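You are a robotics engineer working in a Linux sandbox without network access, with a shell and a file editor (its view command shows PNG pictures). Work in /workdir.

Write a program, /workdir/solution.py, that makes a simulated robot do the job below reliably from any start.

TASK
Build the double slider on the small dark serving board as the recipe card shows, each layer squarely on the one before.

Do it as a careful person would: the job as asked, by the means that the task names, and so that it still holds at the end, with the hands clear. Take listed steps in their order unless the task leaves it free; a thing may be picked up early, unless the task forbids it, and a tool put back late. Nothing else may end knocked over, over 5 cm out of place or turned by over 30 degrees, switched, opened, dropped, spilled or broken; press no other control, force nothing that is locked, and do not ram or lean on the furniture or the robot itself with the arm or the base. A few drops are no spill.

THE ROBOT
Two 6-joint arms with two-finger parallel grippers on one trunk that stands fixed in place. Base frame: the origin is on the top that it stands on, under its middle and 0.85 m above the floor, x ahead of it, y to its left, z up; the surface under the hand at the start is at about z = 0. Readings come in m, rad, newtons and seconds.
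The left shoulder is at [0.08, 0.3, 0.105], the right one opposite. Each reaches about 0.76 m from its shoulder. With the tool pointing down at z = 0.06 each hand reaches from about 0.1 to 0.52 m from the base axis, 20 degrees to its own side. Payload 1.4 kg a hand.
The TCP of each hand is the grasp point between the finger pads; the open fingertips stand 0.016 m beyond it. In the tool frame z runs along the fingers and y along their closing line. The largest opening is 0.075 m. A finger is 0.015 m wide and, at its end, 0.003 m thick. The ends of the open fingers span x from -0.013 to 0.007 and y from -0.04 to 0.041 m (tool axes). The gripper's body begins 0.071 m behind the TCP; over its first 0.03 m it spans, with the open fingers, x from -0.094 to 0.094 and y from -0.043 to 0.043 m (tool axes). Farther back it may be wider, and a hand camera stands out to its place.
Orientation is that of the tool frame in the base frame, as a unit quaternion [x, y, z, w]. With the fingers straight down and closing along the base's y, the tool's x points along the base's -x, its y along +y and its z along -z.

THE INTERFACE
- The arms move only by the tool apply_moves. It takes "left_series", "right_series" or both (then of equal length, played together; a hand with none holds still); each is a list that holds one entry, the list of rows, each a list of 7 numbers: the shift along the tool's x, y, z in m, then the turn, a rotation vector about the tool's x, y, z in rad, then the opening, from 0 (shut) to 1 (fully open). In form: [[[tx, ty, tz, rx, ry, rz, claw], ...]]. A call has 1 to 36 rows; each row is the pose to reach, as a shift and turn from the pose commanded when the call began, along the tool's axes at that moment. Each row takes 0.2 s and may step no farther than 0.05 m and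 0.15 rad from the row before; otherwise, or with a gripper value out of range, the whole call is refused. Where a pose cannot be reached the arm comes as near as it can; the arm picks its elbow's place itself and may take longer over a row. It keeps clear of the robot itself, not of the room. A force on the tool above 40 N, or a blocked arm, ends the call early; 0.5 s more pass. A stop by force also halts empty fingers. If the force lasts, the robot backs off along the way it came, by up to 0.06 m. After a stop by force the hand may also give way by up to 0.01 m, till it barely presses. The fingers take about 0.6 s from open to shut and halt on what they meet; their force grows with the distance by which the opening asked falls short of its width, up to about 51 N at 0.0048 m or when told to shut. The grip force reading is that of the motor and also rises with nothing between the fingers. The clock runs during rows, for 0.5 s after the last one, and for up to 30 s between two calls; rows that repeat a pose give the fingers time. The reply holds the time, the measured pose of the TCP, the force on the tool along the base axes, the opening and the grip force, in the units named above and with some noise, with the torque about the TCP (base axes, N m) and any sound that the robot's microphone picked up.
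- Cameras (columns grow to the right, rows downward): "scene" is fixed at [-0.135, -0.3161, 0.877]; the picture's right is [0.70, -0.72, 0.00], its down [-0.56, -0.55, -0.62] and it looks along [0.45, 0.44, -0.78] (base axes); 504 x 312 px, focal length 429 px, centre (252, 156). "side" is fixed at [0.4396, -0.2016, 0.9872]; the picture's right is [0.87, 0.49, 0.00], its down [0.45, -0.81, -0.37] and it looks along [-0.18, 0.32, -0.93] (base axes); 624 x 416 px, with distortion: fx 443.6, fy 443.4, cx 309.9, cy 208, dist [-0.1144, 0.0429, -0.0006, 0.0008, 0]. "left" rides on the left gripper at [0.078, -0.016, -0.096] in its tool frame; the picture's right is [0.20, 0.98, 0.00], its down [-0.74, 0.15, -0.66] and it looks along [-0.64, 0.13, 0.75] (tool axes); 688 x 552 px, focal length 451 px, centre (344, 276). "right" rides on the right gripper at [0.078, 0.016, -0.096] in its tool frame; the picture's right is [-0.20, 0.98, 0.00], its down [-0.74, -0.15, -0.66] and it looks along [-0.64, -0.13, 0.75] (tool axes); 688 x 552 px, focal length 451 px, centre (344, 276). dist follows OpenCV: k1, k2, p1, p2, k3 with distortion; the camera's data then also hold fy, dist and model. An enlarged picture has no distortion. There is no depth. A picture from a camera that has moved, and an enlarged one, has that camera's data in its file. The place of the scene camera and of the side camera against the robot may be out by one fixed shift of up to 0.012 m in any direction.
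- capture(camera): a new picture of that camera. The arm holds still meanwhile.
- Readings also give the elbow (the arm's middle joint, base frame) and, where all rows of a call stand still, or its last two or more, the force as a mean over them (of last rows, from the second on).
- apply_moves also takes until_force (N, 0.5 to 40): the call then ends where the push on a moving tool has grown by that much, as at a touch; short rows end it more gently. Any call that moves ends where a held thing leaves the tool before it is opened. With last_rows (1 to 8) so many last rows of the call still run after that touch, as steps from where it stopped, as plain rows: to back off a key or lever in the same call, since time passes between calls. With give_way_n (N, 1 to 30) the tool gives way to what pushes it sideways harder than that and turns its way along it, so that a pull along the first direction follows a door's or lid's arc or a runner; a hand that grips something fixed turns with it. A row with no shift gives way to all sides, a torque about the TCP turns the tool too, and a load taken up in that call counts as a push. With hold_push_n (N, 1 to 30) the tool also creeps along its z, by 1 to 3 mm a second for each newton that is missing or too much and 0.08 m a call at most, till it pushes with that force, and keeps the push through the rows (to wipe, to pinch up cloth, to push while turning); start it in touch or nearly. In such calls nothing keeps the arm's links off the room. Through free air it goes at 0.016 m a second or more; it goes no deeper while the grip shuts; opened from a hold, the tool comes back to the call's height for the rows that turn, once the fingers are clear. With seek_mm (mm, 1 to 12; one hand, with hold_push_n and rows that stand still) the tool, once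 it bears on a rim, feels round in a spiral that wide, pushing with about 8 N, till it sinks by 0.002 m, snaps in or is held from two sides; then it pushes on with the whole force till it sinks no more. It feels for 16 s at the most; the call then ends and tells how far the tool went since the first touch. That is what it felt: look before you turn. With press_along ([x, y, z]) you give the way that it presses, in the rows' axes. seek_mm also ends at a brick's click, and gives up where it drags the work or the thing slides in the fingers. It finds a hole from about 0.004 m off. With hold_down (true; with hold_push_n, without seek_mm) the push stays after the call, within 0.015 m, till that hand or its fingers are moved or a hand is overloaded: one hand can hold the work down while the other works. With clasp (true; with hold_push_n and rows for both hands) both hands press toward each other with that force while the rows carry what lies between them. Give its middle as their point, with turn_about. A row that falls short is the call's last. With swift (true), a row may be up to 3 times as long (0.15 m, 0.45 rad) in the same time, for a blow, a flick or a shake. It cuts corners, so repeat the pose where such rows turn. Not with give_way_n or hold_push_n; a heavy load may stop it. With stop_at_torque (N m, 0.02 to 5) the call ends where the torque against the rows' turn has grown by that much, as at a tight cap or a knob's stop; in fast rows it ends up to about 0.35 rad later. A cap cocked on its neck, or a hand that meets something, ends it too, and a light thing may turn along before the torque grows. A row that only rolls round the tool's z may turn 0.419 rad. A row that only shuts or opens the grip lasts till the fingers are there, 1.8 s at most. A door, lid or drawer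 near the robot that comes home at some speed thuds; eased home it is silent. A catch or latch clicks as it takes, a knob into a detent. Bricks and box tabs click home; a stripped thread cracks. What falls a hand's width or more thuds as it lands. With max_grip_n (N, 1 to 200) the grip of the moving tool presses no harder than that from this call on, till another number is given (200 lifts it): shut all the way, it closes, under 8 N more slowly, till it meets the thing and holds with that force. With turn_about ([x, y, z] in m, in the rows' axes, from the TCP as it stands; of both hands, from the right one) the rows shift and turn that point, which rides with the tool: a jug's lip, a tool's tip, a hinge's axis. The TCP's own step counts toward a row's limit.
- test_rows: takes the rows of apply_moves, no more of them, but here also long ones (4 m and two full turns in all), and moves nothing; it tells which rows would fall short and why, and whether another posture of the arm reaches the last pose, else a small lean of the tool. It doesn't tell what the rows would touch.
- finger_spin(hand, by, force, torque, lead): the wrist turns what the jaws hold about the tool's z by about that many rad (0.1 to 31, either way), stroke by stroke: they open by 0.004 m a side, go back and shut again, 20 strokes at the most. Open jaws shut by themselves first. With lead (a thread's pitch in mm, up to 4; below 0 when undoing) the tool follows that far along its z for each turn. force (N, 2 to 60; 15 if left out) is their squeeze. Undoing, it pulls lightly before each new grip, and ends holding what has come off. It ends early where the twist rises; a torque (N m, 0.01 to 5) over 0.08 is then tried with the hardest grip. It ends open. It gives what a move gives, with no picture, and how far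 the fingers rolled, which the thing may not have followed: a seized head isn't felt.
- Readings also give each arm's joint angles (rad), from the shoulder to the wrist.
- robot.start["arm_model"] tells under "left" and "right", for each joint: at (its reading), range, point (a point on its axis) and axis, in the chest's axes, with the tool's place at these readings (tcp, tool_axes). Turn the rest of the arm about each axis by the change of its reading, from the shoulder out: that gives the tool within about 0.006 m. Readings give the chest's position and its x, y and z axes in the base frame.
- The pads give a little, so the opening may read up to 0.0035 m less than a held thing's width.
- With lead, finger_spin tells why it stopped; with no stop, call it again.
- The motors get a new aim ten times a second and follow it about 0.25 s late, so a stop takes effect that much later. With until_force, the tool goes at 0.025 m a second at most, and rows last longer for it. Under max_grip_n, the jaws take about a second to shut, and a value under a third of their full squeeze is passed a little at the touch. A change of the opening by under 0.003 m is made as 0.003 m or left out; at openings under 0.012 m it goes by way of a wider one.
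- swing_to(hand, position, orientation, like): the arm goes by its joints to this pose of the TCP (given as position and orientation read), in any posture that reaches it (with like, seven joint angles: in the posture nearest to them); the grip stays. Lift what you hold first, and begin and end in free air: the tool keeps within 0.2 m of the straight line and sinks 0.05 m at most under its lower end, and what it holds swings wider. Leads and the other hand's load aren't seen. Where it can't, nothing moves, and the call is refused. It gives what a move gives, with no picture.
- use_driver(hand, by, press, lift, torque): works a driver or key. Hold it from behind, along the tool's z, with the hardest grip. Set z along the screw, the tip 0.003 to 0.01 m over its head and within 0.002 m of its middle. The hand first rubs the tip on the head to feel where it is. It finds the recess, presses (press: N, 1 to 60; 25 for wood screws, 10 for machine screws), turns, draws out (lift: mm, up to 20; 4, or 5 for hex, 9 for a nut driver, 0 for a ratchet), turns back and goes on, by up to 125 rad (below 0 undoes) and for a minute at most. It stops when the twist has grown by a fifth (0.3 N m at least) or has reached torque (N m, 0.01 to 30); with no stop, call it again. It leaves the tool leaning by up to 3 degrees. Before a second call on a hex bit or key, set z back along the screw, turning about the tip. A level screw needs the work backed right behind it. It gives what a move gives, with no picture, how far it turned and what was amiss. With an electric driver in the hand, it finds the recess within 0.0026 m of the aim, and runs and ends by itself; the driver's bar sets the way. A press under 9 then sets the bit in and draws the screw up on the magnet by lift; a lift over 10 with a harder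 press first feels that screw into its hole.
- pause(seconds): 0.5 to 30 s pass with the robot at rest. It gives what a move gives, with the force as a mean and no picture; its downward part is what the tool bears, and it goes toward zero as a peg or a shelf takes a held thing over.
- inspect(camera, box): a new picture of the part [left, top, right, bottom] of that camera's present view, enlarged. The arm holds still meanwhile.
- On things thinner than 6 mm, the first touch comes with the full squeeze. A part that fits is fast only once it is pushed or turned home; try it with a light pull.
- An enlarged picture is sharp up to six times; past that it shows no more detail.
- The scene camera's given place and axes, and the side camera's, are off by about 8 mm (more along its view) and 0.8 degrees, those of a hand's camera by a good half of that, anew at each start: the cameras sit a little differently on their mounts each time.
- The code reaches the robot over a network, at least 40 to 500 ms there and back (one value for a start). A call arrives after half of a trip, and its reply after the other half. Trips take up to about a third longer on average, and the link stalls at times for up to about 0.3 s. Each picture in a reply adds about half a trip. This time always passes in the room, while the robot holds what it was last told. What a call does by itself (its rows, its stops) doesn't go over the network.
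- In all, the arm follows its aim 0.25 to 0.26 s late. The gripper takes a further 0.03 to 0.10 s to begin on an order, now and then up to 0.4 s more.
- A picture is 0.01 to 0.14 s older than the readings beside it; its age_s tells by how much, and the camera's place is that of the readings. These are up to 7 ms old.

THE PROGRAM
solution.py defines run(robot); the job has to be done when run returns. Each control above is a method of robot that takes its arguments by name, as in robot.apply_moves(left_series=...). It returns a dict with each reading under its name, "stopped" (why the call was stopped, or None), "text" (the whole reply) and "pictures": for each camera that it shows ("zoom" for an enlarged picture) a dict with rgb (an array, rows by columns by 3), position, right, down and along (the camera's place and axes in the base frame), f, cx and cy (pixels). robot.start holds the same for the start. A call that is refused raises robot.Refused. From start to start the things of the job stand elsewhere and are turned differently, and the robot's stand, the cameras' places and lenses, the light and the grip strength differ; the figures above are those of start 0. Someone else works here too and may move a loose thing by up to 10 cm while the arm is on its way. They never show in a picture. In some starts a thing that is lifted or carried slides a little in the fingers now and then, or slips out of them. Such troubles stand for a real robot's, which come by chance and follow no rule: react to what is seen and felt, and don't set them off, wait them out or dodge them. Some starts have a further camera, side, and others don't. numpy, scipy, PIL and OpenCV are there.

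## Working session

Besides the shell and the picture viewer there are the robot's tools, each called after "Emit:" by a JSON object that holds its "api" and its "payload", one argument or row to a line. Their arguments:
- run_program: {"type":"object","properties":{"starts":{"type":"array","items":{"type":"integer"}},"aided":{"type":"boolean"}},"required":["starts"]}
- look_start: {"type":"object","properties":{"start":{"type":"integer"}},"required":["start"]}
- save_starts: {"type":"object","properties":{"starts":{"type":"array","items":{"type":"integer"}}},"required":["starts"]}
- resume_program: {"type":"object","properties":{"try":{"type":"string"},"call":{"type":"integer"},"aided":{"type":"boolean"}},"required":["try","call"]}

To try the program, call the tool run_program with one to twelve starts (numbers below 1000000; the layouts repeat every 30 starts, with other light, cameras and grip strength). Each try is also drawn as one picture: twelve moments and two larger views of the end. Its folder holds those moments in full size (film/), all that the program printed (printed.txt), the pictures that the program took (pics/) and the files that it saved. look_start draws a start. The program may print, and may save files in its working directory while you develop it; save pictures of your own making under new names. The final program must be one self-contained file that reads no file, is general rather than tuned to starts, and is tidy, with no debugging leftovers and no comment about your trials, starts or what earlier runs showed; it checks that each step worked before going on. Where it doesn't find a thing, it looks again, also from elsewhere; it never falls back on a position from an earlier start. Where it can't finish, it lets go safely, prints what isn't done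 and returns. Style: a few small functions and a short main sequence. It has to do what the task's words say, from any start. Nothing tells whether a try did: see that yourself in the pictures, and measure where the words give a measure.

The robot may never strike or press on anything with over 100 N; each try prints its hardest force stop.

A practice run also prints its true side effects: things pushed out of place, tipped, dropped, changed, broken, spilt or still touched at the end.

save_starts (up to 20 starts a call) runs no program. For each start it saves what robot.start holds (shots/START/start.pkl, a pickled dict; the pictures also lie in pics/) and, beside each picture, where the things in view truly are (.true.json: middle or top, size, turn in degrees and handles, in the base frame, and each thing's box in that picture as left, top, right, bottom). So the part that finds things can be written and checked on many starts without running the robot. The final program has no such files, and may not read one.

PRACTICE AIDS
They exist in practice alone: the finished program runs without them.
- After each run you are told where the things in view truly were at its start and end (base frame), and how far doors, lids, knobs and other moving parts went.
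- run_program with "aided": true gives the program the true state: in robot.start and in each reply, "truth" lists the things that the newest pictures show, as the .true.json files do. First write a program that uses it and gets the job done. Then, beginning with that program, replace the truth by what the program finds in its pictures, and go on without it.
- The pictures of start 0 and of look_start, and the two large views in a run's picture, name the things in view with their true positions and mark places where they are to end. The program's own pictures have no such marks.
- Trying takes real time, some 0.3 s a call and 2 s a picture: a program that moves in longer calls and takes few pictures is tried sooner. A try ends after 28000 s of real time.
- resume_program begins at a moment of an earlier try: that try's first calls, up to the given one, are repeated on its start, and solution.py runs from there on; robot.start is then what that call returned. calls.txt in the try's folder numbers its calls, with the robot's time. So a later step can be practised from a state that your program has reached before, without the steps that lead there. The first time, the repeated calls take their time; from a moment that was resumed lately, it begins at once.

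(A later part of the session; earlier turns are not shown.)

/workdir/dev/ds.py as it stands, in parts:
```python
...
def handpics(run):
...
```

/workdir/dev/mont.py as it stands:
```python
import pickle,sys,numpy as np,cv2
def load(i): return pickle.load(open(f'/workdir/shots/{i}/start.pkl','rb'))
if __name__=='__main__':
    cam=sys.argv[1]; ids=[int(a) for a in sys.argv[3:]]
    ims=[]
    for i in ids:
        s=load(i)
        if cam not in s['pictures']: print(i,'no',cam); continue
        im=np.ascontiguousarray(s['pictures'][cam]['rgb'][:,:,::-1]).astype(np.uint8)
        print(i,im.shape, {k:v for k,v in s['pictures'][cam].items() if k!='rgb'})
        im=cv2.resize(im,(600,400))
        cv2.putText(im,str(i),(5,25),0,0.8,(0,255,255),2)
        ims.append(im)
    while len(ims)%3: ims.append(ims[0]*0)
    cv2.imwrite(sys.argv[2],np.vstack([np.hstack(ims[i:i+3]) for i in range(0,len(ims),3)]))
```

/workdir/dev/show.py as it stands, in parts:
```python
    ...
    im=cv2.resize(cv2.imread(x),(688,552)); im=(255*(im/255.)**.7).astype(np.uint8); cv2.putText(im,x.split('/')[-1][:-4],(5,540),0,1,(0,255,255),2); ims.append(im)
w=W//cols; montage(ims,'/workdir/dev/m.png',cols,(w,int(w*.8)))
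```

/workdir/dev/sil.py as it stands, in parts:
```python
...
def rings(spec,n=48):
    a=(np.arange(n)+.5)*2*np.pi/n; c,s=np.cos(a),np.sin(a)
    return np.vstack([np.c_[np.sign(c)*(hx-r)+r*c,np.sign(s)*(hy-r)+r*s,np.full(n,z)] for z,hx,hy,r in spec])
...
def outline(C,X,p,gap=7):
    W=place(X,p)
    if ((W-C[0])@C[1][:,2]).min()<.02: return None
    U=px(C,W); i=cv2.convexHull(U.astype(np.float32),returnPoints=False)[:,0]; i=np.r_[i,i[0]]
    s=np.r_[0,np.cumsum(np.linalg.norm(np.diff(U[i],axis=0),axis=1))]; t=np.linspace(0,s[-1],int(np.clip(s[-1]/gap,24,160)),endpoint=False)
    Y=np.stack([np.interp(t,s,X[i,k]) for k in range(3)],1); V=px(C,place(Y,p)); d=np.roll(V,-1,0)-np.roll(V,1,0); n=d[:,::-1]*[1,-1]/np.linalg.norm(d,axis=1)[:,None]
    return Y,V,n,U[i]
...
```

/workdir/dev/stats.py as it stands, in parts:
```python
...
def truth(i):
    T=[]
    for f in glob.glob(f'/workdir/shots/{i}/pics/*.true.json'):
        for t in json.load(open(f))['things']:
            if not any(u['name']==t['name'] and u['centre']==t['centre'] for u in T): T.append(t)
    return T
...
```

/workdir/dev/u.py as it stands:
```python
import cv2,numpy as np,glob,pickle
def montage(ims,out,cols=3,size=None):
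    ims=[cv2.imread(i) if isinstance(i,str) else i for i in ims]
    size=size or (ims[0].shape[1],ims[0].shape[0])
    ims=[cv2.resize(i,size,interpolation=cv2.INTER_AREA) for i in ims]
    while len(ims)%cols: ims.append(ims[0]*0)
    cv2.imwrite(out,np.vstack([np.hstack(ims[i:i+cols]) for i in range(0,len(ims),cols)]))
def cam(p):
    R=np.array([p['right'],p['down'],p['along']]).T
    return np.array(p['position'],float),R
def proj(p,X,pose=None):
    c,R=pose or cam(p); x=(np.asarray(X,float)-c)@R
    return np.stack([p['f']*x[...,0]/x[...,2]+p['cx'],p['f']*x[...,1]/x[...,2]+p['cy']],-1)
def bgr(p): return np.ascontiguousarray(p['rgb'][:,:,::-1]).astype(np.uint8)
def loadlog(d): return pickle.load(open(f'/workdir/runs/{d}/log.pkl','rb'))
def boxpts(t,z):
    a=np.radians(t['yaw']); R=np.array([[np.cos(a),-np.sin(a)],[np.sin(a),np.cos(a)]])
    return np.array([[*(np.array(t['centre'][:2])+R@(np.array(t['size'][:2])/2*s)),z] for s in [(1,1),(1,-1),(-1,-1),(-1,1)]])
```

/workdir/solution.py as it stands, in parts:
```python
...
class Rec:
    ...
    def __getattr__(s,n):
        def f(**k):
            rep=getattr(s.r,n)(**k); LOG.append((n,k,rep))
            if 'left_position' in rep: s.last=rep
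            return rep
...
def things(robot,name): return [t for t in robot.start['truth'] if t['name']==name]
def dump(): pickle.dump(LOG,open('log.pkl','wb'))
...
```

```bash
cd /workdir/dev; cat > p1_shapes.py <<'E'
"""Builds the double slider on the serving board, one checked layer at a time.

The fixed cameras only tell where to look. Each hand camera is calibrated on its own fingers, and
every picture then refines both the arm's errors and the places of the things from their outlines.
"""
from collections import namedtuple

import cv2
import numpy as np
from scipy.spatial.transform import Rotation

RECIPE = ("heel", "lettuce", "tomato", "patty", "cheddar", "patty", "cheddar", "crown")

# rings: the shape as rounded rectangles (height, half x, half y, corner radius), in metres
# hue, chroma: the colour's range; rough: how far the true outline may stray from the shape
# tips: height of the fingertips over the underside in a grip; pinch: opening that arches a slice
Kind = namedtuple("Kind", "rings hue chroma rough tips pinch", defaults=(0, 0))


def disc(*profile):
    return [(z, radius, radius, radius) for z, radius in profile]


def plate(half, corner, thickness):
    return [(0, half, half, corner), (thickness, half, half, corner)]


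KINDS = {
    "tray": Kind([(.005, .082, .092, .009), (.0105, .085, .095, .012), (.012, .084, .094, .011)],
                 None, None, .0003),
    "board": Kind([(0, .063, .063, .003), (.002, .065, .065, .004), (.018, .065, .065, .004),
                   (.02, .063, .063, .003)], (15, 50), (.15, .65), .0003),
    "heel": Kind(disc((0, .026), (.004, .0277), (.0157, .0284)), (54, 102), (.1, 2), .0005, .004),
    "crown": Kind(disc((.001, .028), (.0067, .0287), (.0154, .0257), (.023, .0174), (.026, .006)),
                  (48, 84), (.33, 2), .0005, .0025),
    "patty": Kind(disc((0, .026), (.004, .0287), (.007, .0288), (.012, .026)),
                  (5, 45), (.12, .65), .0015, .0025),
    "tomato": Kind(disc((0, .0267), (.008, .0267)), (0, 42), (.65, 3), .0005, .0015),
    "cheddar": Kind(plate(.0267, .001, .002), (54, 88), (.5, 3), .0007, -.004, .048),
    "lettuce": Kind(plate(.031, .026, .0015), (98, 135), (.3, 3), .002, -.004, .054),
}
TRAY_FLOOR, TRAY_RIBS = .004, .012
ON_RIBS = ("tomato", "cheddar", "lettuce")
GRIP_FORCE = 3.5


class GiveUp(Exception):
    """The job cannot be carried on."""


def turn(yaw):
    c, s = np.cos(yaw), np.sin(yaw)
    return np.array([[c, -s, 0], [s, c, 0], [0, 0, 1]])


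def wrap(angle):
    return (angle + np.pi) % (2 * np.pi) - np.pi


def surface_points(rings, count=48):
    angles = (np.arange(count) + .5) * 2 * np.pi / count
    c, s = np.cos(angles), np.sin(angles)
    return np.vstack([np.c_[np.sign(c) * (x - r) + r * c, np.sign(s) * (y - r) + r * s, np.full(count, z)]
                      for z, x, y, r in rings])


SURFACE = {name: surface_points(kind.rings) for name, kind in KINDS.items()}
HALF = {name: np.max(kind.rings, axis=0)[1:] for name, kind in KINDS.items()}
HEIGHT = {name: kind.rings[-1][0] for name, kind in KINDS.items()}


def distance_outside(name, points):
    """Signed distance of points, given in a thing's own axes, from its outline seen from above."""
    corner = HALF[name][2]
    over = np.abs(points[..., :2]) - HALF[name][:2] + corner
    return np.linalg.norm(np.maximum(over, 0), axis=-1) + np.minimum(over.max(-1), 0) - corner


class Belief:
    """Joint Gaussian estimate of the arms' errors and the things' places."""

    def __init__(self):
        self.mean, self.cov = np.zeros(0), np.zeros((0, 0))

    def add(self, count):
        self.mean, self.cov = np.pad(self.mean, (0, count)), np.pad(self.cov, (0, count))
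        return slice(len(self.mean) - count, len(self.mean))

    def reset(self, slot, values, sigma):
        self.mean[slot] = values
        self.cov[slot, :] = self.cov[:, slot] = 0
        self.cov[slot, slot] = np.diag(np.square(sigma))


class Thing:
    """Something to track: x, y, z and yaw of its underside, relative to what carries it."""

    def __init__(self, belief, name):
        self.belief, self.name, self.slot = belief, name, belief.add(4)
        self.carrier, self.seen, self.lost = None, False, False

    def frame(self, mean=None):
        mean = self.belief.mean if mean is None else mean
        origin, axes = self.carrier.frame(mean) if self.carrier else (np.zeros(3), np.eye(3))
        return origin + axes @ mean[self.slot][:3], axes @ turn(mean[self.slot][3])

    def put(self, position, yaw, sigma, carrier=None):
        origin, axes = carrier.frame() if carrier else (np.zeros(3), np.eye(3))
        self.carrier, self.lost = carrier, False
        local = [*(position - origin) @ axes, yaw - np.arctan2(axes[1, 0], axes[0, 0])]
        self.belief.reset(self.slot, local, sigma)

    def outside(self, points):
        origin, axes = self.frame()
        return distance_outside(self.name, (points - origin) @ axes)

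    @property
    def position(self):
        return self.frame()[0]

    @property
    def yaw(self):
        return np.arctan2(*self.frame()[1][1::-1, 0])

    @property
    def top(self):
        return self.position[2] + HEIGHT[self.name]


E
cat > p2_arm.py <<'E'
# ---------------------------------------------------------------- arms

JOINTS = [0, 1, 3, 4, 5, 6]
FULL_OPENING = .075
FINGERTIP = np.array([-.001, 0, .016])
JOINT_PLAY = np.array([6, 18, 16, 11, 11, 9]) * 1e-3
JOINT_ERROR = np.array([12, 12, 18, 65, 30, 40]) * 1e-3

# the place between the fingertips, the way the hand faces and how far the fingers lean that way
Pose = namedtuple("Pose", "tip yaw lean")


def tool_axes(yaw, lean):
    return Rotation.from_euler("ZY", [yaw, -lean]).as_matrix() * [-1, 1, -1]


def shifted(pose, back=0.0, height=None):
    tip = pose.tip - back * turn(pose.yaw)[:, 0]
    return pose._replace(tip=tip if height is None else np.r_[tip[:2], height])


class Arm:
    """One arm: kinematics with estimated joint offsets, and moves that allow for joint friction."""

    def __init__(self, robot, side, belief):
        self.robot, self.side, self.belief = robot, side, belief
        model, chest = robot.start["arm_model"][side], np.array(robot.start["chest position"])
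        self.home, self.limits, self.pivots, self.hinges = (
            np.array(model[key])[JOINTS] for key in ("at", "range", "point", "axis"))
        self.pivots, self.tcp = self.pivots + chest, np.array(model["tcp"]) + chest
        self.hinges /= np.linalg.norm(self.hinges, axis=1)[:, None]
        self.axes = Rotation.from_matrix(np.transpose(model["tool_axes"])).as_matrix()
        self.slot, self.opening, self.level, self.mount = belief.add(9), FULL_OPENING, np.eye(3), None
        self.read(robot.start)
        self.aim, self.lead = self.joints, np.array([-JOINT_PLAY, JOINT_PLAY])
        self.last_look = self.chain(self.joints)[0]
        self.blur(JOINT_ERROR, .004)

    def blur(self, joint_sigma, shift_sigma):
        """Makes the joint offsets and the place of the tool less certain."""
        spread = np.diag(np.r_[joint_sigma * np.ones(6), [shift_sigma] * 3])
        spread[6:, :6] = -self.chain(self.joints)[2][:3] * joint_sigma
        self.belief.cov[self.slot, self.slot] += spread @ spread.T

    def read(self, reply):
        axes = Rotation.from_quat(reply[self.side + "_orientation"]).as_matrix()
        coarse = np.array(reply[self.side + "_joint angles"])[JOINTS]
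        self.joints = self.solve(np.array(reply[self.side + "_position"]), axes, coarse)
        self.width = reply[self.side + "_grip_width"]

    def chain(self, joints):
        """The TCP's position, axes and Jacobian at these joint angles."""
        shift, axes, pivots, hinges = np.zeros(3), np.eye(3), [], []
        turns = Rotation.from_rotvec(self.hinges * (joints - self.home)[:, None]).as_matrix()
        for pivot, hinge, step in zip(self.pivots, self.hinges, turns):
            pivots.append(axes @ pivot + shift)
            hinges.append(axes @ hinge)
            shift, axes = pivots[-1] - axes @ step @ pivot, axes @ step
        tcp = axes @ self.tcp + shift
        return tcp, axes @ self.axes, np.hstack([np.cross(hinges, tcp - pivots), hinges]).T

    def solve(self, tcp, axes, joints):
        for _ in range(25):
            now, now_axes, jacobian = self.chain(joints)
            error = np.r_[tcp - now, Rotation.from_matrix(axes @ now_axes.T).as_rotvec()]
            if np.abs(error).max() < 2e-5:
                break
            step = np.linalg.solve(jacobian.T @ jacobian + 1e-5 * np.eye(6), jacobian.T @ error)
            joints = joints + step / max(1, np.abs(step).max() / .4)
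        return joints

    def tool(self, mean=None):
        """Where the TCP truly is, and its axes."""
        error = (self.belief.mean if mean is None else mean)[self.slot]
        tcp, axes, _ = self.chain(self.joints + error[:6])
        return tcp + error[6:], axes

    def frame(self, mean=None):
        """Axes at the fingertips that were level when the hand last gripped."""
        tcp, axes = self.tool(mean)
        return tcp + axes @ FINGERTIP, axes @ self.level

    @property
    def pose(self):
        tcp, axes = self.tool()
        yaw = np.arctan2(-axes[0, 1], axes[1, 1])
        return Pose(tcp + axes @ FINGERTIP, yaw, np.arcsin(axes[:, 2] @ turn(yaw)[:, 0]))

    def bearing(self, point):
        return np.arctan2(*(point - self.pivots[0])[1::-1])

    def joints_for(self, pose, near):
        error, axes = self.belief.mean[self.slot], tool_axes(pose.yaw, pose.lean)
        return self.solve(pose.tip - axes @ FINGERTIP - error[6:], axes, near + error[:6]) - error[:6]

    def reaches(self, pose, margin=.07):
        bearing = self.bearing(pose.tip)
        near = self.home + [-bearing, 0, 0, 0, 0, wrap(pose.yaw - bearing)]
        joints = self.joints_for(pose, near)
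        return np.all((joints > self.limits[:, 0] + margin) & (joints < self.limits[:, 1] - margin)) \
            and joints[2] < 2.75

    def track(self, poses, stride):
        """Joint angles along eased straight lines through the poses."""
        path, start = [self.joints], self.pose
        for end in poses:
            swing = wrap(self.bearing(end.tip) - self.bearing(start.tip))
            swing += wrap(end.yaw - self.bearing(end.tip)) - wrap(start.yaw - self.bearing(start.tip))
            count = max(np.linalg.norm(end.tip - start.tip) / stride, abs(swing) / .07,
                        abs(end.lean - start.lean) / .05)
            for t in (1 - np.cos(np.linspace(0, np.pi, int(count) + 2)[1:])) / 2:
                pose = Pose(start.tip + t * (end.tip - start.tip), start.yaw + t * swing,
                            start.lean + t * (end.lean - start.lean))
                path.append(np.clip(self.joints_for(pose, path[-1]), *(self.limits + [.03, -.03]).T))
            start = end
        return path[1:]

    def send(self, aims, openings, **options):
        """Plays joint aims as rows, split up where they would be too long. Tells why it stopped."""
        steps = []
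        for before, aim, opening in zip([self.aim] + aims, aims, openings):
            motion = self.chain(before)[2] @ (aim - before)
            parts = int(max(np.linalg.norm(motion[:3]) / .045, np.linalg.norm(motion[3:]) / .135)) + 1
            steps += [(part, opening) for part in np.linspace(before, aim, parts + 1)[1:]]
        for first in range(0, len(steps), 36):
            origin, axes, _ = self.chain(self.aim)
            rows = []
            for self.aim, self.opening in steps[first:first + 36]:
                tcp, goal, _ = self.chain(self.aim)
                rows.append([*(tcp - origin) @ axes, *Rotation.from_matrix(axes.T @ goal).as_rotvec(),
                             self.opening / FULL_OPENING])
            reply = self.robot.apply_moves(**{self.side + "_series": [np.array(rows).tolist()]}, **options)
            self.read(reply)
            if reply["stopped"]:
                self.aim = self.joints + np.clip(self.aim - self.joints, *self.lead)
                return reply["stopped"]
        return None

    def move(self, *poses, stride=.022, opening=None):
        """Leads each joint by what its friction holds back, and learns that lead as it goes."""
        at, lead, way, aims = self.joints, self.aim - self.joints, np.zeros(6), []
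        for joints in self.track(poses, stride):
            moving = np.abs(joints - at) > .0012
            way = np.where(moving, np.sign(joints - at), way)
            lead = np.where(moving, np.where(way > 0, self.lead[1], self.lead[0]), lead)
            at = np.where(moving, joints, at)
            aims.append(at + lead)
        opening = self.opening if opening is None else opening
        stopped = self.send(aims + aims[-1:], [opening] * (len(aims) + 1))
        if not stopped:
            missed = np.clip(at - self.joints, -.006, .006)
            self.lead += .5 * missed * np.array([way < 0, way > 0])
        return stopped

    def settle(self, pose, tolerance=.0012, **options):
        for _ in range(4):
            stopped = self.move(pose, **options)
            if stopped or np.linalg.norm(self.pose.tip - pose.tip) < tolerance:
                break
        return stopped

    def fingers(self, opening, rows=1, **options):
        openings = list(np.linspace(self.width, opening, rows + 1)[1:].clip(0, FULL_OPENING)) + [opening]
        return self.send([self.aim] * len(openings), openings, **options)


E
cat > p3_see.py <<'E'
# ---------------------------------------------------------------- pictures

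# the side view of a finger in the tool's axes; y counts outward from its inner face
FINGER = np.array([(-.0432, 0, -.035), (-.0263, 0, -.01), (-.0065, 0, .016), (.0055, 0, .016),
                   (.0055, .0028, .016), (.006, .0058, -.004), (.0072, .0094, -.02), (.007, .0184, -.04)])
FINGER_ROOT = np.array([(.012, 0, -.065), (.012, .04, -.06), (-.05, 0, -.06)])
GRIPPER_ROW = 455
CAMERA_MOUNT = {"left": ((.0783, -.0164, -.0967), (-.5999, -.4882, 1.3035)),
                "right": ((.0782, .0162, -.0961), (-.515, -.6331, 1.6895))}


def ramp(value, low, high):
    return np.clip((value - low) / (high - low), 0, 1)


def sample(image, pixels, border=cv2.BORDER_REPLICATE):
    pixels = np.clip(pixels, -1e4, 1e4).astype(np.float32)
    return cv2.remap(image, pixels[..., 0], pixels[..., 1], cv2.INTER_LINEAR, borderMode=border)


def colour(rgb):
    """Hue (degrees) and chroma from ratios of the channels, so that shade hardly changes them."""
    log = np.log(rgb + 8)
    red, yellow = log[..., 0] - log[..., 1], log[..., 1] - log[..., 2]
    return np.degrees(np.arctan2(yellow, red)), np.hypot(red, yellow)


def likeness(name, rgb):
    hue, chroma = colour(rgb)
    if name == "tray":
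        return .9 * np.log(rgb + 8).mean(-1) - chroma
    (hue_low, hue_high), (low, high) = KINDS[name].hue, KINDS[name].chroma
    return ramp(np.minimum(hue - hue_low, hue_high - hue), -5, 5) \
        * ramp(chroma, .6 * low, 1.4 * low) * (1 - ramp(chroma, .85 * high, 1.15 * high))


class View:
    """A picture with its camera. `free` marks the pixels that the robot's hand does not cover."""

    def __init__(self, picture, arm=None):
        self.rgb = cv2.GaussianBlur(picture["rgb"].astype(np.float32), (0, 0), .8)
        self.focal = np.array([picture["f"], picture.get("fy", picture["f"])])
        self.centre = np.array([picture["cx"], picture["cy"]]) - .5
        self.distortion = picture.get("dist")
        self.fixed = np.array(picture["position"]), np.transpose([picture[k] for k in ("right", "down", "along")])
        self.arm, self.free = arm, np.pad(np.ones(np.subtract(self.rgb.shape[:2], 8), np.uint8), 4)

    def camera(self, mean=None):
        if not self.arm:
            return self.fixed
        (tcp, axes), (offset, turned) = self.arm.tool(mean), self.arm.mount
        return tcp + axes @ offset, axes @ turned

    def project(self, points, camera):
        local = (points - camera[0]) @ camera[1]
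        ray = local[..., :2] / np.maximum(local[..., 2:], 1e-3)
        if self.distortion is not None:
            square = np.minimum(np.square(ray).sum(-1, keepdims=True), 1.5)
            ray = ray * (1 + self.distortion[0] * square + self.distortion[1] * square ** 2)
        return ray * self.focal + self.centre

    def hide(self, pixels, margin, mask):
        hull = cv2.convexHull(np.clip(pixels, -1e4, 1e4).astype(np.int32))
        cv2.fillConvexPoly(mask, hull, 0)
        cv2.polylines(mask, [hull], True, 0, 2 * margin)

    def hide_hand(self):
        finger = np.vstack([FINGER, FINGER_ROOT]) + [0, self.arm.width / 2, 0]
        for side in (1, -1):
            self.hide(self.project(finger * [1, side, 1], self.arm.mount), 6, self.free)
        self.free[GRIPPER_ROW:] = 0


def find_mount(arm, views):
    """Finds where the hand camera sits, as the place from which the fingers' outlines fit best."""
    offset, turned = CAMERA_MOUNT[arm.side]
    offset, turned = np.array(offset), Rotation.from_rotvec(turned).as_matrix()
    share = np.linspace(.1, .9, 6)[:, None, None]
    edge, along = (FINGER[:-1] + share * np.diff(FINGER, axis=0)), np.diff(FINGER, axis=0) + 0 * share
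    for span, count, blur in ((.013, 27, 2.), (.0015, 13, 1.), (.0003, 7, .8)):
        steps = np.linspace(-span, span, count)
        trials = offset + np.stack(np.meshgrid(steps, steps, steps), -1).reshape(-1, 1, 3)
        score = 0
        for view, width in views:
            image = cv2.GaussianBlur(np.sqrt(view.rgb + 4), (0, 0), blur)
            for side in ([1, 1, 1], [1, -1, 1]):
                points, ahead = ((p.reshape(-1, 3) + [0, width / 2, 0]) * side for p in (edge, edge + .01 * along))
                normal = (view.project(ahead, (offset, turned)) - view.project(points, (offset, turned)))[:, ::-1]
                normal *= [blur, -blur] / np.linalg.norm(normal, axis=1)[:, None]
                pixels = view.project(points, (trials, turned))
                contrast = np.abs(sample(image, pixels + normal) - sample(image, pixels - normal)).mean(-1)
                score = score + np.tanh(contrast / .7).sum(1)
        offset = trials[np.argmax(score), 0]
    return offset, turned


def silhouette(view, thing, camera):
    """Evenly spaced points of the thing's outline in the view: own axes, pixels and outward normals."""
    origin, axes = thing.frame()
    points = SURFACE[thing.name]
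    pixels = view.project(origin + points @ axes.T, camera)
    hull = cv2.convexHull(pixels.astype(np.float32), returnPoints=False)[:, 0]
    hull = np.r_[hull, hull[0]]
    length = np.r_[0, np.cumsum(np.linalg.norm(np.diff(pixels[hull], axis=0), axis=1))]
    stops = np.linspace(0, length[-1], int(np.clip(length[-1] / 7, 24, 160)), endpoint=False)
    points = np.stack([np.interp(stops, length, points[hull, k]) for k in range(3)], 1)
    pixels = view.project(origin + points @ axes.T, camera)
    tangent = np.roll(pixels, -1, 0) - np.roll(pixels, 1, 0)
    return points, pixels, tangent[:, ::-1] * [1, -1] / (np.linalg.norm(tangent, axis=1)[:, None] + 1e-9)


def find_edges(view, name, pixels, normals, reach):
    """Searches along each normal for the place where the thing's colour ends."""
    steps = np.arange(-reach - 4, reach + 5)
    rgb = sample(view.rgb, pixels[:, None] + normals[:, None] * steps[:, None])
    like = likeness(name, rgb)
    drop = np.clip((like[:, :-8] + like[:, 1:-7] - like[:, 7:-1] - like[:, 8:]) / 2, 0, 1)
    slope = np.linalg.norm(rgb[:, 2:] - rgb[:, :-2], axis=-1)
    rows, best = np.arange(len(rgb)), np.argmax(drop * np.sqrt(slope[:, 3:-3]), axis=1)
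    before, peak, after = (slope[rows, best + k] for k in (2, 3, 4))
    fine = np.clip(.5 * (before - after) / np.minimum(before - 2 * peak + after, -1e-6), -1, 1)
    return drop[rows, best] > .3, steps[best + 4] + fine


Trace = namedtuple("Trace", "thing points pixels normals noise expected whole")


def trace(view, things, wanted, reach):
    """The edges found around the visible part of each wanted thing's outline."""
    camera, free, traces = view.camera(), view.free.copy(), []
    for thing in sorted(things, key=lambda t: (t.carrier is not view.arm, -t.top)):
        origin, axes = thing.frame()
        distance = np.linalg.norm(origin - camera[0])
        if distance > .34 or ((origin + SURFACE[thing.name] @ axes.T - camera[0]) @ camera[1][:, 2]).min() < .02:
            continue
        points, pixels, normals = silhouette(view, thing, camera)
        shown = sample(free, pixels[None], cv2.BORDER_CONSTANT)[0] > 0
        view.hide(pixels, 6, free)
        if thing in wanted and shown.sum() >= 8:
            found, gap = find_edges(view, thing.name, pixels[shown], normals[shown], reach)
            edges = pixels[shown] + normals[shown] * gap[:, None]
            noise = max(1., KINDS[thing.name].rough * view.focal[0] / distance)
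            traces.append(Trace(thing, points[shown][found], edges[found], normals[shown][found], noise,
                                shown.sum(), len(shown)))
    return traces


def misfits(view, traces, mean):
    camera, gaps = view.camera(mean), []
    for t in traces:
        origin, axes = t.thing.frame(mean)
        gaps.append(((view.project(origin + t.points @ axes.T, camera) - t.pixels) * t.normals).sum(1))
    return gaps


def align(view, belief, things, wanted, reaches=(36, 24, 14, 8, 6)):
    """Fits the arm's errors and the things' places to the picture. Gives the traces and their support."""
    prior, weight, traces = belief.mean.copy(), np.linalg.inv(belief.cov), []
    hessian = weight
    for reach in reaches:
        traces = trace(view, things, wanted, reach)
        if not traces:
            return {}
        owners = {view.arm} | {owner for t in traces for owner in (t.thing, t.thing.carrier) if owner}
        active = np.concatenate([np.r_[owner.slot] for owner in owners])
        noise = np.concatenate([np.full(len(t.points), t.noise) for t in traces])
        gaps = np.concatenate(misfits(view, traces, belief.mean))
        jacobian = np.zeros((len(gaps), len(prior)))
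        for k in active:
            nudged = belief.mean + 1e-6 * (np.arange(len(prior)) == k)
            jacobian[:, k] = (np.concatenate(misfits(view, traces, nudged)) - gaps) / 1e-6
        step = np.zeros(len(prior))
        for scale in (reach / 2, reach / 4, reach / 6):
            trust = 1 / (1 + np.square((gaps + jacobian @ step) / np.maximum(scale, noise))) / np.square(2.5 * noise)
            hessian = weight + jacobian.T @ (jacobian * trust[:, None])
            step = -np.linalg.solve(hessian, weight @ (belief.mean - prior) + jacobian.T @ (trust * gaps))
        belief.mean = belief.mean + step
    belief.cov = np.linalg.inv(hessian)
    return {t.thing: ((np.abs(gaps) < 1 + 1.5 * t.noise).sum() / t.expected, t.expected / t.whole)
            for t, gaps in zip(traces, misfits(view, traces, belief.mean))}


E
cat > p4_v1.py <<'E'
# ---------------------------------------------------------------- the job (truth-seeded first version)

class World:
    def __init__(self, robot):
        self.robot, self.belief, self.things, self.stack = robot, Belief(), [], []
        self.arms = [Arm(robot, side, self.belief) for side in ("left", "right")]
        for t in robot.start["truth"]:
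            name = next((k for k in KINDS if k in t["name"]), None)
            if name:
                yaw = np.radians(t.get("yaw", 0))
                if "own_corners" in t:
                    c = np.array(t["own_corners"]); d = c[1] - c[0] + c[2] - c[3]; yaw = np.arctan2(d[1], d[0])
                z = 0 if name in ("tray", "board") else TRAY_RIBS if name in ON_RIBS else TRAY_FLOOR
                thing = Thing(self.belief, name); thing.put(np.r_[t["centre"][:2], z], yaw, (.001, .001, .0003, .03))
                self.things.append(thing)
        self.board = self.all("board")[0]

    def all(self, name):
        return [t for t in self.things if t.name == name and t.carrier is None]

    def capture(self, arm):
        return View(self.robot.capture(camera=arm.side)["pictures"][arm.side], arm)

    def look(self, arm):
        view = self.capture(arm)
        if arm.mount is None:
            width = arm.width
            arm.fingers(.05)
            arm.mount = find_mount(arm, [(view, width), (self.capture(arm), arm.width)])
            arm.fingers(FULL_OPENING)
            return self.look(arm)
        view.hide_hand()
        here = arm.chain(arm.joints)[0]
        share = min(1, .3 + np.linalg.norm(here - arm.last_look) / .15)
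        arm.last_look = here
        arm.blur(.004 * share, .0012 * share)
        wanted = [t for t in self.things if t not in self.stack[:-1]]
        support = align(view, self.belief, self.things, wanted)
        debug(self, view, support)
        return support

    def travel_height(self):
        return max(.05, max(t.top for t in [self.board] + self.stack) + .022)


def clearance(world, food, pose, opening):
    across = np.array([(x, s * (opening / 2 + .004), 0) for x in (-.007, .007) for s in (-1, 1)])
    corners = pose.tip + across @ turn(pose.yaw).T
    gaps = [np.abs(t.outside(corners) + .003).min() if t.name == "tray" else t.outside(corners).min()
            for t in world.things if t is not food]
    return min(gaps)


def grip_poses(world, arm, food, lean):
    kind, bearing = KINDS[food.name], arm.bearing(food.position)
    tip = food.position + [0, 0, kind.tips + .006 * np.sin(lean)]
    if kind.pinch:
        tray = min(world.all("tray"), key=lambda t: t.outside(food.position))
        yaws = tray.yaw + np.array([1, -1]) * np.pi / 2
        if food.name == "cheddar":
            yaws += wrap(4 * (food.yaw - tray.yaw)) / 4
    else:
        yaws = bearing + np.radians(np.arange(-80, 81, 8))
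    poses = [Pose(tip, yaw, lean) for yaw in yaws]
    cost = lambda p: abs(wrap(p.yaw - bearing)) - 150 * min(.009, clearance(world, food, p, approach_opening(food)))
    return sorted(poses, key=cost)


def approach_opening(food):
    return min(FULL_OPENING, 2 * HALF[food.name][0] + (.009 if KINDS[food.name].pinch else .014))


def plan(world, food):
    high = world.travel_height()
    for arm in sorted(world.arms, key=lambda a: np.linalg.norm(a.pivots[0] - food.position)):
        for lean in np.arange(0, .51, .05):
            over = Pose(np.r_[world.board.position[:2], high], arm.bearing(world.board.position), lean)
            if not arm.reaches(over):
                continue
            for pose in grip_poses(world, arm, food, lean)[:4]:
                if arm.reaches(pose) and arm.reaches(shifted(pose, height=high)):
                    return arm, pose
    raise GiveUp("no arm reaches both the %s and the board" % food.name)


def park(world, arm):
    now = arm.pose
    bearing = arm.bearing(now.tip) / 2
    rest = Pose(np.r_[arm.pivots[0, :2] + .17 * turn(bearing)[:2, 0], .12], bearing, 0)
    arm.move(shifted(now, height=max(now.tip[2], world.travel_height())), rest, stride=.03)


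def pick(world, food, arm, pose):
    high = world.travel_height()
    if arm.mount is None:
        park(world, arm)
        arm.move(shifted(pose, .06, .08), stride=.03)
        world.look(arm)
        arm, pose = plan(world, food)
    arm.move(shifted(arm.pose, height=max(high, arm.pose.tip[2])), shifted(pose, .02, max(high, .06)), stride=.03, opening=FULL_OPENING)
    world.look(arm)
    aim = lambda: min(grip_poses(world, arm, food, pose.lean), key=lambda p: abs(wrap(p.yaw - pose.yaw)))
    arm.settle(shifted(aim(), height=food.top + .01), opening=approach_opening(food))
    world.look(arm)
    arm.settle(aim(), stride=.006)
    world.look(arm)
    kind = KINDS[food.name]
    note("grip", food.name, (arm.pose.tip - aim().tip) * 1e3)
    if kind.pinch:
        arm.fingers(kind.pinch, 5, max_grip_n=GRIP_FORCE)
    else:
        arm.fingers(0, max_grip_n=GRIP_FORCE)
    note("width", arm.width)
    arm.level = arm.tool()[1].T @ turn(arm.pose.yaw)
    centred = food.position - turn(arm.pose.yaw)[:, 1] * (turn(arm.pose.yaw)[:, 1] @ (food.position - arm.pose.tip))
    food.put(centred, food.yaw, (.002, .0005, .001, .05), arm)
    note("lift", arm.move(shifted(arm.pose, height=high), stride=.012))
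    world.look(arm)
    note("held", world.belief.mean[food.slot] * 1e3, arm.width)


def place(world, food, arm, lean):
    def aim():
        below = world.stack[-1] if world.stack else world.board
        base = (world.stack[0] if world.stack else world.board).position
        yaw, held = arm.bearing(base), world.belief.mean[food.slot][:3]
        tip = np.r_[base[:2], below.top + .0015] - turn(yaw) @ held
        return Pose(np.r_[tip[:2], max(tip[2], below.top + .002 + .006 * np.sin(lean))], yaw, lean)
    high = world.travel_height()
    arm.move(shifted(aim(), .055, high))
    world.look(arm)
    arm.settle(shifted(aim(), height=aim().tip[2] + .012))
    world.look(arm)
    arm.settle(aim(), stride=.005)
    world.look(arm)
    note("release", (arm.pose.tip - aim().tip) * 1e3, world.belief.mean[food.slot] * 1e3, arm.width)
    below = world.stack[-1] if world.stack else world.board
    food.put(np.r_[food.position[:2], below.top], food.yaw, (.003, .003, .001, .1), world.board)
    arm.fingers(FULL_OPENING, 8)
    world.stack.append(food)
    up = shifted(arm.pose, height=food.top + .008)
    arm.move(up, shifted(up, .04, food.top + .015), stride=.012)
    world.look(arm)
    note("placed", world.belief.mean[food.slot] * 1e3)


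def run(robot):
    world, busy = World(robot), None
    for name in RECIPE:
        food = world.all(name)[0]
        arm, pose = plan(world, food)
        note("plan", name, arm.side, pose.lean, wrap(pose.yaw - arm.bearing(pose.tip)))
        if busy and busy is not arm:
            park(world, busy)
        busy = arm
        pick(world, food, arm, pose)
        place(world, food, arm, pose.lean)
    park(world, busy)
E
cat > wrap.py <<'E'


# ======== development wrapper
import pickle, traceback, os
LOG, NOTES, FRAMES = [], [], []
np.set_printoptions(precision=1, suppress=True, linewidth=200)
def note(*a):
    NOTES.append('%d ' % len(LOG) + ' '.join('%.4g' % x if isinstance(x, float) else str(x) for x in a))
def debug(world, view, support):
    note('  look', view.arm.side, *['%s %.2f/%.2f' % (t.name, *s) for t, s in support.items()])
    cam = view.camera(); im = (255 * (np.clip(view.rgb[:, :, ::-1], 0, 255) / 255) ** .7).astype(np.uint8).copy()
    for t in world.things:
        o, a = t.frame()
        if ((o + SURFACE[t.name] @ a.T - cam[0]) @ cam[1][:, 2]).min() < .02: continue
        px = silhouette(view, t, cam)[1]
        col = (128, 128, 128) if t not in support else (255, 255, 0) if support[t][0] > .5 else (255, 0, 255)
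        cv2.polylines(im, [(np.clip(px, -2e3, 2e3) * 16).astype(np.int32)], True, col, 1, cv2.LINE_AA, 4)
    cv2.putText(im, '%d %s' % (len(LOG), view.arm.side), (5, 540), 0, 1, (0, 255, 255), 2)
    os.makedirs(OUT + 'dbg', exist_ok=True); cv2.imwrite(OUT + 'dbg/%03d.jpg' % len(LOG), im[:, :], [1, 85])
    FRAMES.append((len(LOG), view.arm.side, view.arm.tool(), [(t.name, t.position, t.yaw, type(t.carrier).__name__) for t in world.things]))
OUT = ''
class Rec:
    def __init__(s, r): s.r = r; s.start = r.start; s.Refused = r.Refused; s.first = r.start
    def __getattr__(s, n):
        def f(**k):
            rep = getattr(s.r, n)(**k); LOG.append((n, k, rep))
            if rep.get('stopped'): note('STOP', rep['stopped'])
            return rep
        return f
_run = run
def run(robot):
    try: _run(Rec(robot))
    except Exception: note(traceback.format_exc()); print(traceback.format_exc()[-600:])
    finally:
        open(OUT + 'notes.txt', 'w').write('\n'.join(NOTES) + '\n')
        if not OUT: pickle.dump((robot.start, LOG, FRAMES), open('log.pkl', 'wb'))
E
cat > build.sh <<'E'
cd /workdir/dev; cat "$@" wrap.py > ../solution.py; python3 -c "import ast;ast.parse(open('../solution.py').read())"
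E
sh build.sh p1_shapes.py p2_arm.py p3_see.py p4_v1.py
cat > t1.py <<'E'
import sys,time; sys.path.insert(0,'..'); import solution as S, numpy as np, pickle
from mont import load; from stats import truth; from ds import handpics
np.set_printoptions(precision=3,suppress=True)
class R: pass
FS,FE=pickle.load(open('fing.pkl','rb'))
for i in (0,1,2,7,9,12,15):
    r=R(); r.start=load(i); r.start['truth']=truth(i); w=S.World(r); t=time.time(); out=[]
    for f in w.things:
        if f.name in S.RECIPE:
            a,p=S.plan(w,f); out.append('%s %s %.2f %d'%(f.name[:3],a.side[0],p.lean,np.degrees(S.wrap(p.yaw-a.bearing(p.tip)))))
    print(i,*out,'%.1fs'%(time.time()-t),sep=' | ')
    for a in w.arms:
        P=[x for x in handpics('005_start%d'%i) if x['h']==a.side and x['w']>.045][1:]; P=[P[0]]+[x for x in P if x['w']<.07][:1]
        t=time.time(); m=S.find_mount(a,[(S.View(x['pic']),x['w']) for x in P]); print('    ',(m[0]-S.CAMERA_MOUNT[a.side][0])*1e3,FE['005_start%d'%i,a.side][:3]*1e3,np.degrees(FE['005_start%d'%i,a.side][3:]),'%.1f'%(time.time()-t))
a=w.arms[0]; j=a.joints_for(S.Pose(np.array([.3,.1,.05]),.3,0),a.home); print(j-a.home,a.bearing(np.array([.3,.1,0])))
E
python3 t1.py
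```

```text
0 | hee r 0.00 0 | let l 0.00 4 | tom l 0.00 -40 | pat r 0.00 24 | pat r 0.00 15 | che l 0.00 23 | che l 0.00 21 | cro r 0.00 15 | 0.1s
     [-0.75 -2.75 -0.4 ] [-0.795 -2.582 -1.411] [ 0.329  0.154 -0.056] 0.4
     [ 0.8 -0.1 -1.9] [ 0.887 -0.054 -1.679] [ 0.308  0.148 -0.301] 0.3
1 | hee r 0.00 8 | let l 0.00 40 | tom l 0.00 0 | pat r 0.00 24 | pat r 0.00 24 | che l 0.00 65 | che l 0.00 54 | cro r 0.00 15 | 0.0s
     [-0.9   1.75  0.4 ] [-0.751  1.624 -0.046] [ 0.03   0.008 -0.045] 0.3
     [-2.   0.   2.7] [-1.922  0.507  2.734] [ 0.124 -0.046  0.142] 0.3
2 | hee r 0.00 0 | let r 0.00 -20 | tom r 0.00 15 | pat r 0.05 0 | pat r 0.15 0 | che r 0.00 -6 | che r 0.00 0 | cro r 0.00 0 | 0.1s
     [-0.65 -1.5   0.15] [-0.503 -0.746  0.373] [ 0.38  -0.037  0.084] 0.3
     [ 0.   3.6 -1.5] [ 0.265  3.583 -2.591] [-0.144  0.057 -0.002] 0.3
7 | hee r 0.00 24 | let l 0.00 26 | tom l 0.00 0 | pat r 0.00 48 | pat r 0.00 0 | che l 0.00 50 | che l 0.00 42 | cro r 0.00 31 | 0.1s
     [ 1.8  -6.65 -6.45] [ 2.39 -6.35 -6.77] [ 0.42  -0.252 -0.072] 0.4
     [0.5  5.75 4.  ] [0.834 5.617 3.593] [ 0.097  0.019 -0.275] 0.3
9 | hee r 0.10 0 | let l 0.00 36 | tom l 0.00 0 | pat r 0.10 24 | pat r 0.10 15 | che l 0.00 64 | che l 0.00 52 | cro r 0.10 8 | 0.1s
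     [-8.6  4.4  2.7] [-7.799  4.826  2.906] [ 0.303 -0.499 -0.008] 0.3
     [ 1.   0.5 -2.5] [ 0.831  0.289 -3.385] [-0.043  0.329 -0.147] 0.3
12 | hee r 0.00 0 | let l 0.00 8 | tom l 0.00 -31 | pat r 0.00 15 | pat r 0.00 15 | che l 0.00 24 | che l 0.00 23 | cro r 0.00 8 | 0.1s
     [-7.65  0.    8.65] [-7.331  0.13   8.091] [ 0.021 -0.02   0.122] 0.3
     [-2.6  -3.85 -3.7 ] [-2.41  -3.432 -3.726] [-0.131 -0.095  0.329] 0.3
15 | hee r 0.00 8 | let l 0.20 11 | tom l 0.20 -23 | pat r 0.00 48 | pat r 0.00 31 | che l 0.20 33 | che l 0.20 29 | cro r 0.00 24 | 0.1s
     [ 3.6  -0.85 -4.25] [ 3.533 -1.075 -4.343] [-0.032  0.041 -0.101] 0.4
     [ 3.95 -3.4  -5.55] [ 3.543 -2.828 -6.237] [-0.002  0.259  0.281] 0.3
[ 0.578 -0.157  0.388 -0.232  0.011  0.874] -0.6954348831976122
```

Emit:
{"api": "run_program", "payload": {
  "starts": [0],
  "aided": true
}}

```text
start 0: the program ran to its end; ended at 298 s after 240 calls; force stops 0; side effects: none; picture: runs/007_start0/film.png
truly, at the start (base frame, m): slider heel middle [0.273, -0.113, 0.012]; lettuce leaf middle [0.398, 0.252, 0.013], its own corners [[0.375, 0.279, 0.013], [0.372, 0.229, 0.013], [0.42, 0.226, 0.013], [0.423, 0.275, 0.013]], 100% lying open; tomato slice middle [0.308, 0.258, 0.017]; slider patty middle [0.274, -0.193, 0.011]; slider patty middle [0.365, -0.189, 0.01]; cheddar slice middle [0.303, 0.178, 0.013], its own corners [[0.278, 0.206, 0.013], [0.275, 0.154, 0.013], [0.328, 0.15, 0.013], [0.331, 0.203, 0.013]], 100% lying open; cheddar slice middle [0.393, 0.172, 0.013], its own corners [[0.366, 0.199, 0.013], [0.367, 0.146, 0.013], [0.42, 0.146, 0.013], [0.42, 0.199, 0.013]], 100% lying open; slider crown middle [0.363, -0.113, 0.015]; serving board middle [0.204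, 0.026, 0.01], turned -15.0 degrees; garnish tray middle [0.351, 0.215, 0.006], turned -94.0 degrees; bun tray middle [0.318, -0.152, 0.006], turned -90.0 degrees; recipe card middle [0.606, 0.115, 0.133], turned -99.0 degrees
truly, at the end (base frame, m): slider heel middle [0.205, 0.03, 0.028]; lettuce leaf middle [0.206, 0.032, 0.036], its own corners [[0.218, 0.065, 0.035], [0.173, 0.043, 0.035], [0.194, 0.0, 0.037], [0.238, 0.021, 0.035]], 100% lying open; tomato slice middle [0.207, 0.032, 0.042]; slider patty middle [0.191, -0.013, 0.038]; slider patty middle [0.392, -0.176, 0.01]; cheddar slice middle [0.22, 0.035, 0.047], its own corners [[0.227, 0.072, 0.045], [0.184, 0.042, 0.047], [0.213, -0.002, 0.051], [0.257, 0.028, 0.043]], 100% lying open; cheddar slice middle [0.204, 0.036, 0.051], its own corners [[0.215, 0.071, 0.048], [0.168, 0.047, 0.048], [0.193, 0.002, 0.061], [0.24, 0.024, 0.049]], 100% lying open; slider crown middle [0.204, 0.044, 0.062]; serving board middle [0.203, 0.028, 0.01], turned -14.0 degrees; garnish tray middle [0.351, 0.215, 0.006], turned -94.0 degrees; bun tray middle [0.324, -0.13, 0.006], turned -86.0 degrees; recipe card middle [0.606, 0.115, 0.133], turned -99.0 degrees
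```

```bash
cd /workdir; cat runs/007_start0/notes.txt | cut -c1-200; cat > dev/sh.py <<'E'
import sys
from u import *
d=sorted(glob.glob(f'/workdir/runs/{sys.argv[1]}*'))[-1]
lo,hi=[int(a) for a in sys.argv[2].split(':')]
f=[x for x in sorted(glob.glob(d+'/dbg/*.jpg')) if lo<=int(x[-7:-4])<=hi]
cols=int(sys.argv[3]) if len(sys.argv)>3 else 4; W=int(sys.argv[4]) if len(sys.argv)>4 else 1600
ims=[]
for x in f:
    im=cv2.imread(x)[:400]; cv2.putText(im,x[-7:-4],(5,390),0,1,(0,255,255),2); ims.append(im)
w=W//cols; montage(ims,'/workdir/dev/m.png',cols,(w,int(w*400/688)))
E
cd dev; python3 sh.py 007 0:95
```

```text
0 plan heel right 0 0
7   look right crown 1.00/0.82 board 0.78/0.17 heel 0.86/1.00 patty 0.96/0.98 patty 1.00/0.36 tray 0.98/0.80
9   look right crown 1.00/0.64 board 0.87/0.19 heel 0.82/1.00 patty 1.00/1.00 patty 0.97/0.66 tray 0.98/0.69
11   look right crown 1.00/0.44 board 0.48/0.16 heel 0.89/1.00 patty 1.00/0.57 patty 0.95/0.62 tray 0.95/0.36
14   look right crown 0.95/0.39 board 0.24/0.11 heel 0.83/1.00 patty 1.00/0.37 patty 1.00/0.50 tray 0.60/0.33
14 grip heel [-0.2  0.1  0.4]
15 width 0.0241
16 lift None
17   look right heel 0.17/0.62 crown 0.82/0.22 board 0.98/0.35 patty 1.00/1.00 patty 1.00/0.71 tray 1.00/0.30
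17 held [   0.1    0.1   -3.2 -719. ] 0.0182
19   look right heel 0.10/0.61 board 0.93/0.64 tray 0.72/0.18
24   look right heel 0.08/0.61 board 0.98/0.56
29   look right heel 0.10/0.62 board 1.00/0.53
29 release [0.2 1.6 0.6] [  -0.2    0.1   -3.5 -718.9] 0.0145
32   look right heel 0.26/1.00 board 0.98/0.75 cheddar 0.87/0.44 tray 0.63/0.12
32 placed [  0.5   0.5  19.9 691.1]
32 plan lettuce left 0 0.07155
40   look left tomato 1.00/0.73 cheddar 1.00/0.48 cheddar 1.00/0.63 lettuce 1.00/1.00 tray 1.00/0.46
42   look left tomato 1.00/0.28 cheddar 1.00/0.73 lettuce 1.00/1.00 tray 1.00/0.38
47   look left cheddar 0.98/0.61 lettuce 1.00/1.00 tray 1.00/0.14
52   look left tomato 1.00/0.07 cheddar 0.91/0.38 lettuce 0.97/0.99 tray 1.00/0.10
52 grip lettuce [-0.   1.5 -1.8]
53 width 0.0524
54 lift None
55   look left lettuce 0.63/0.68 cheddar 1.00/1.00 tray 1.00/0.17
55 held [    3.      0.      6.  -1567.7] 0.0524
57   look left lettuce 0.59/0.66 heel 0.50/0.32 board 0.89/0.66 cheddar 0.00/0.11 tray 0.95/0.13
60   look left lettuce 0.63/0.66 heel 0.30/0.32 crown 0.64/0.32 board 0.84/0.58 tray 0.04/0.19
63   look left lettuce 0.61/0.66 heel 0.42/0.24 crown 0.00/0.23 board 0.82/0.64 tray 0.87/0.19
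63 release [ 0.4 -0.6 -0.4] [    2.9     0.1     6.1 -1559.9] 0.0524
66   look left lettuce 1.00/1.00 board 0.98/0.81 tray 1.00/0.07
66 placed [    0.7     0.7    35.7 -2387.3]
66 plan tomato left 0 -0.6981
68   look left tomato 0.97/1.00 cheddar 1.00/0.35 cheddar 1.00/1.00 tray 0.95/0.69
73   look left tomato 0.96/1.00 cheddar 1.00/0.22 cheddar 0.90/1.00 tray 1.00/0.64
78   look left tomato 0.93/1.00 cheddar 1.00/0.24 cheddar 1.00/0.82 tray 0.94/0.51
78 grip tomato [ 0.1 -1.3  1.7]
79 width 0.0496
80 lift None
81   look left tomato 0.88/0.77 board 0.15/0.08 cheddar 0.96/0.45 cheddar 1.00/0.96 tray 0.86/0.69
81 held [ -1.5   0.1  -3.  868.2] 0.0496
83   look left tomato 0.98/0.74 lettuce 1.00/0.43 board 0.90/0.75 tray 1.00/0.12
88   look left tomato 0.81/0.74 lettuce 0.98/0.56 crown 1.00/0.32 board 1.00/0.61 tray 0.57/0.17
91   look left tomato 0.70/0.74 lettuce 0.98/0.52 crown 1.00/0.23 board 0.99/0.61 tray 0.19/0.17
91 release [-0.2  0.6 -0.2] [ -1.5   0.2  -2.8 864.6] 0.0496
94   look left tomato 0.93/1.00 board 0.97/0.80 tray 1.00/0.07
94 placed [ 1.7  0.4 38.3 50. ]
94 plan patty right 0 0.4189
97   look right crown 1.00/1.00 patty 1.00/1.00 patty 1.00/0.51 tray 0.97/0.76
99   look right crown 0.78/0.87 patty 1.00/1.00 patty 1.00/0.31 tray 0.96/0.62
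104   look right crown 0.93/0.55 patty 1.00/1.00 patty 1.00/0.23 tray 0.92/0.48
104 grip patty [ 0.1 -0.4 -0.9]
105 width 0.0464
106 lift None
107   look right patty 0.62/0.73 crown 1.00/0.76 board 0.91/0.16 patty 1.00/0.36 tray 0.96/0.70
107 held [  -5.2    0.    -1.8 -896.1] 0.0428
109   look right patty 0.39/0.73 tomato 1.00/0.34 board 0.94/0.70 tray 0.93/0.17
114   look right patty 0.39/0.73 board 1.00/0.68 cheddar 0.57/0.78 tray 0.91/0.07
119   look right patty 0.43/0.73 tomato 1.00/0.33 board 1.00/0.71 cheddar 0.70/0.56 tray 0.85/0.08
119 release [-14.1 -29.8   6.5] [  -5.8    0.    -2.1 -896.2] 0.0428
122   look right patty 0.33/1.00 crown 0.80/0.41 board 0.96/0.62 tray 0.90/0.36
122 placed [ -5.2 -35.2  46.6 509.4]
122 plan cheddar left 0 0.3987
125   look left board 0.50/0.09 cheddar 0.98/1.00 cheddar 1.00/1.00 tray 0.85/0.85
128   look left cheddar 1.00/1.00 cheddar 1.00/1.00 tray 0.81/0.53
130   look left cheddar 1.00/0.94 cheddar 1.00/1.00 tray 0.73/0.39
130 grip cheddar [0.3 0.  0.7]
131 width 0.0457
132 lift None
133   look left cheddar 0.34/0.63 cheddar 0.33/0.25 tray 0.98/0.61
133 held [    1.      0.      6.6 -1588.4] 0.0457
135   look left cheddar 0.18/0.63 patty 0.18/0.22 board 0.88/0.62 tray 0.94/0.21
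139   look left cheddar 0.32/0.63 patty 0.24/0.31 board 1.00/0.44
144   look left cheddar 0.38/0.63 patty 0.28/0.35 crown 0.67/0.36 board 0.94/0.49 tray 0.53/0.14
144 release [ 0.8 -0.2 -1. ] [    0.3     0.3     6.8 -1589.6] 0.0478
147   look left cheddar 0.54/1.00 board 0.98/0.66 tray 1.00/0.11
147 placed [   -0.6     3.9    58.  -2424.1]
147 plan patty right 0 0.4189
150   look right crown 1.00/0.27 patty 1.00/1.00 tray 0.92/0.41
155   look right patty 1.00/0.89 tray 0.81/0.29
160   look right crown 0.78/0.15 patty 1.00/0.91 tray 0.87/0.24
160 grip patty [-15.3 -24.8   4.9]
161 width 0.0151
162 STOP stopped in row 4 (right hand): the held thing left the tool; the commanded pose is now the measured one
162 lift stopped in row 4 (right hand): the held thing left the tool; the commanded pose is now the measured one
163   look right patty 0.19/0.24 crown 0.31/1.00 tray 0.30/0.28
163 held [  28.     0.    -7.9 -731.8] 0
165   look right patty 0.25/0.24 crown 0.40/0.20 board 0.67/0.61 tray 0.16/0.32
170   look right patty 0.25/0.24 board 1.00/0.77 tray 0.00/0.10
175   look right patty 0.00/0.24 board 0.99/0.74 tray 0.00/0.12
175 release [-4.7 -6.6 -7.9] [  27.9    0.    -7.9 -731.7] 0
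178   look right patty 0.37/1.00 crown 0.40/0.40 board 0.59/0.57 tray 0.21/0.35
178 placed [ -0.7  -7.1  60.  678. ]
178 plan cheddar left 0.05 0.3749
181   look left cheddar 1.00/1.00 tray 1.00/0.40
186   look left cheddar 1.00/1.00 tray 1.00/0.21
190   look left cheddar 1.00/1.00 tray 1.00/0.17
190 grip cheddar [1.3 1.1 0.1]
191 width 0.0473
192 lift None
193   look left cheddar 0.47/0.64 tray 1.00/0.30
193 held [    2.1    -0.1     4.2 -1547. ] 0.0473
195   look left cheddar 0.36/0.64 patty 0.13/0.28 board 0.92/0.56 tray 0.97/0.23
200   look left cheddar 0.07/0.64 patty 0.00/0.45 board 1.00/0.41
205   look left cheddar 0.16/0.64 patty 0.06/0.22 board 1.00/0.45
205 release [-0.8  1.3 -0.8] [    2.1    -0.1     4.5 -1550.6] 0.0473
208   look left cheddar 0.64/1.00 board 0.96/0.60 tray 0.50/0.14
208 placed [   -8.7    15.2    71.  -2425.5]
208 plan crown right 0 0.1396
211   look right crown 0.24/1.00 board 0.09/0.07 tray 0.28/0.43
216   look right crown 0.86/1.00 tray 0.18/0.17
221   look right crown 0.05/1.00 tray 0.00/0.11
221 grip crown [-6.  -5.7  1.2]
222 width 0.042
223 lift None
224   look right crown 0.08/0.60 tray 0.32/0.29
224 held [   4.4   -0.    -2.6 -685.8] 0.0216
226   look right crown 0.09/0.59 board 0.95/0.71 tray 0.47/0.12
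231   look right crown 0.04/0.60 cheddar 0.00/0.10 board 0.93/0.56
236   look right crown 0.29/0.59 cheddar 0.00/0.13 board 0.95/0.57
236 release [-9.3 -3.1  2.8] [   4.    -0.    -2.4 -685.9] 0.0145
239   look right crown 0.28/1.00 board 0.93/0.57 tray 0.00/0.07
239 placed [ -4.   -5.1  73.4 731.4]
```

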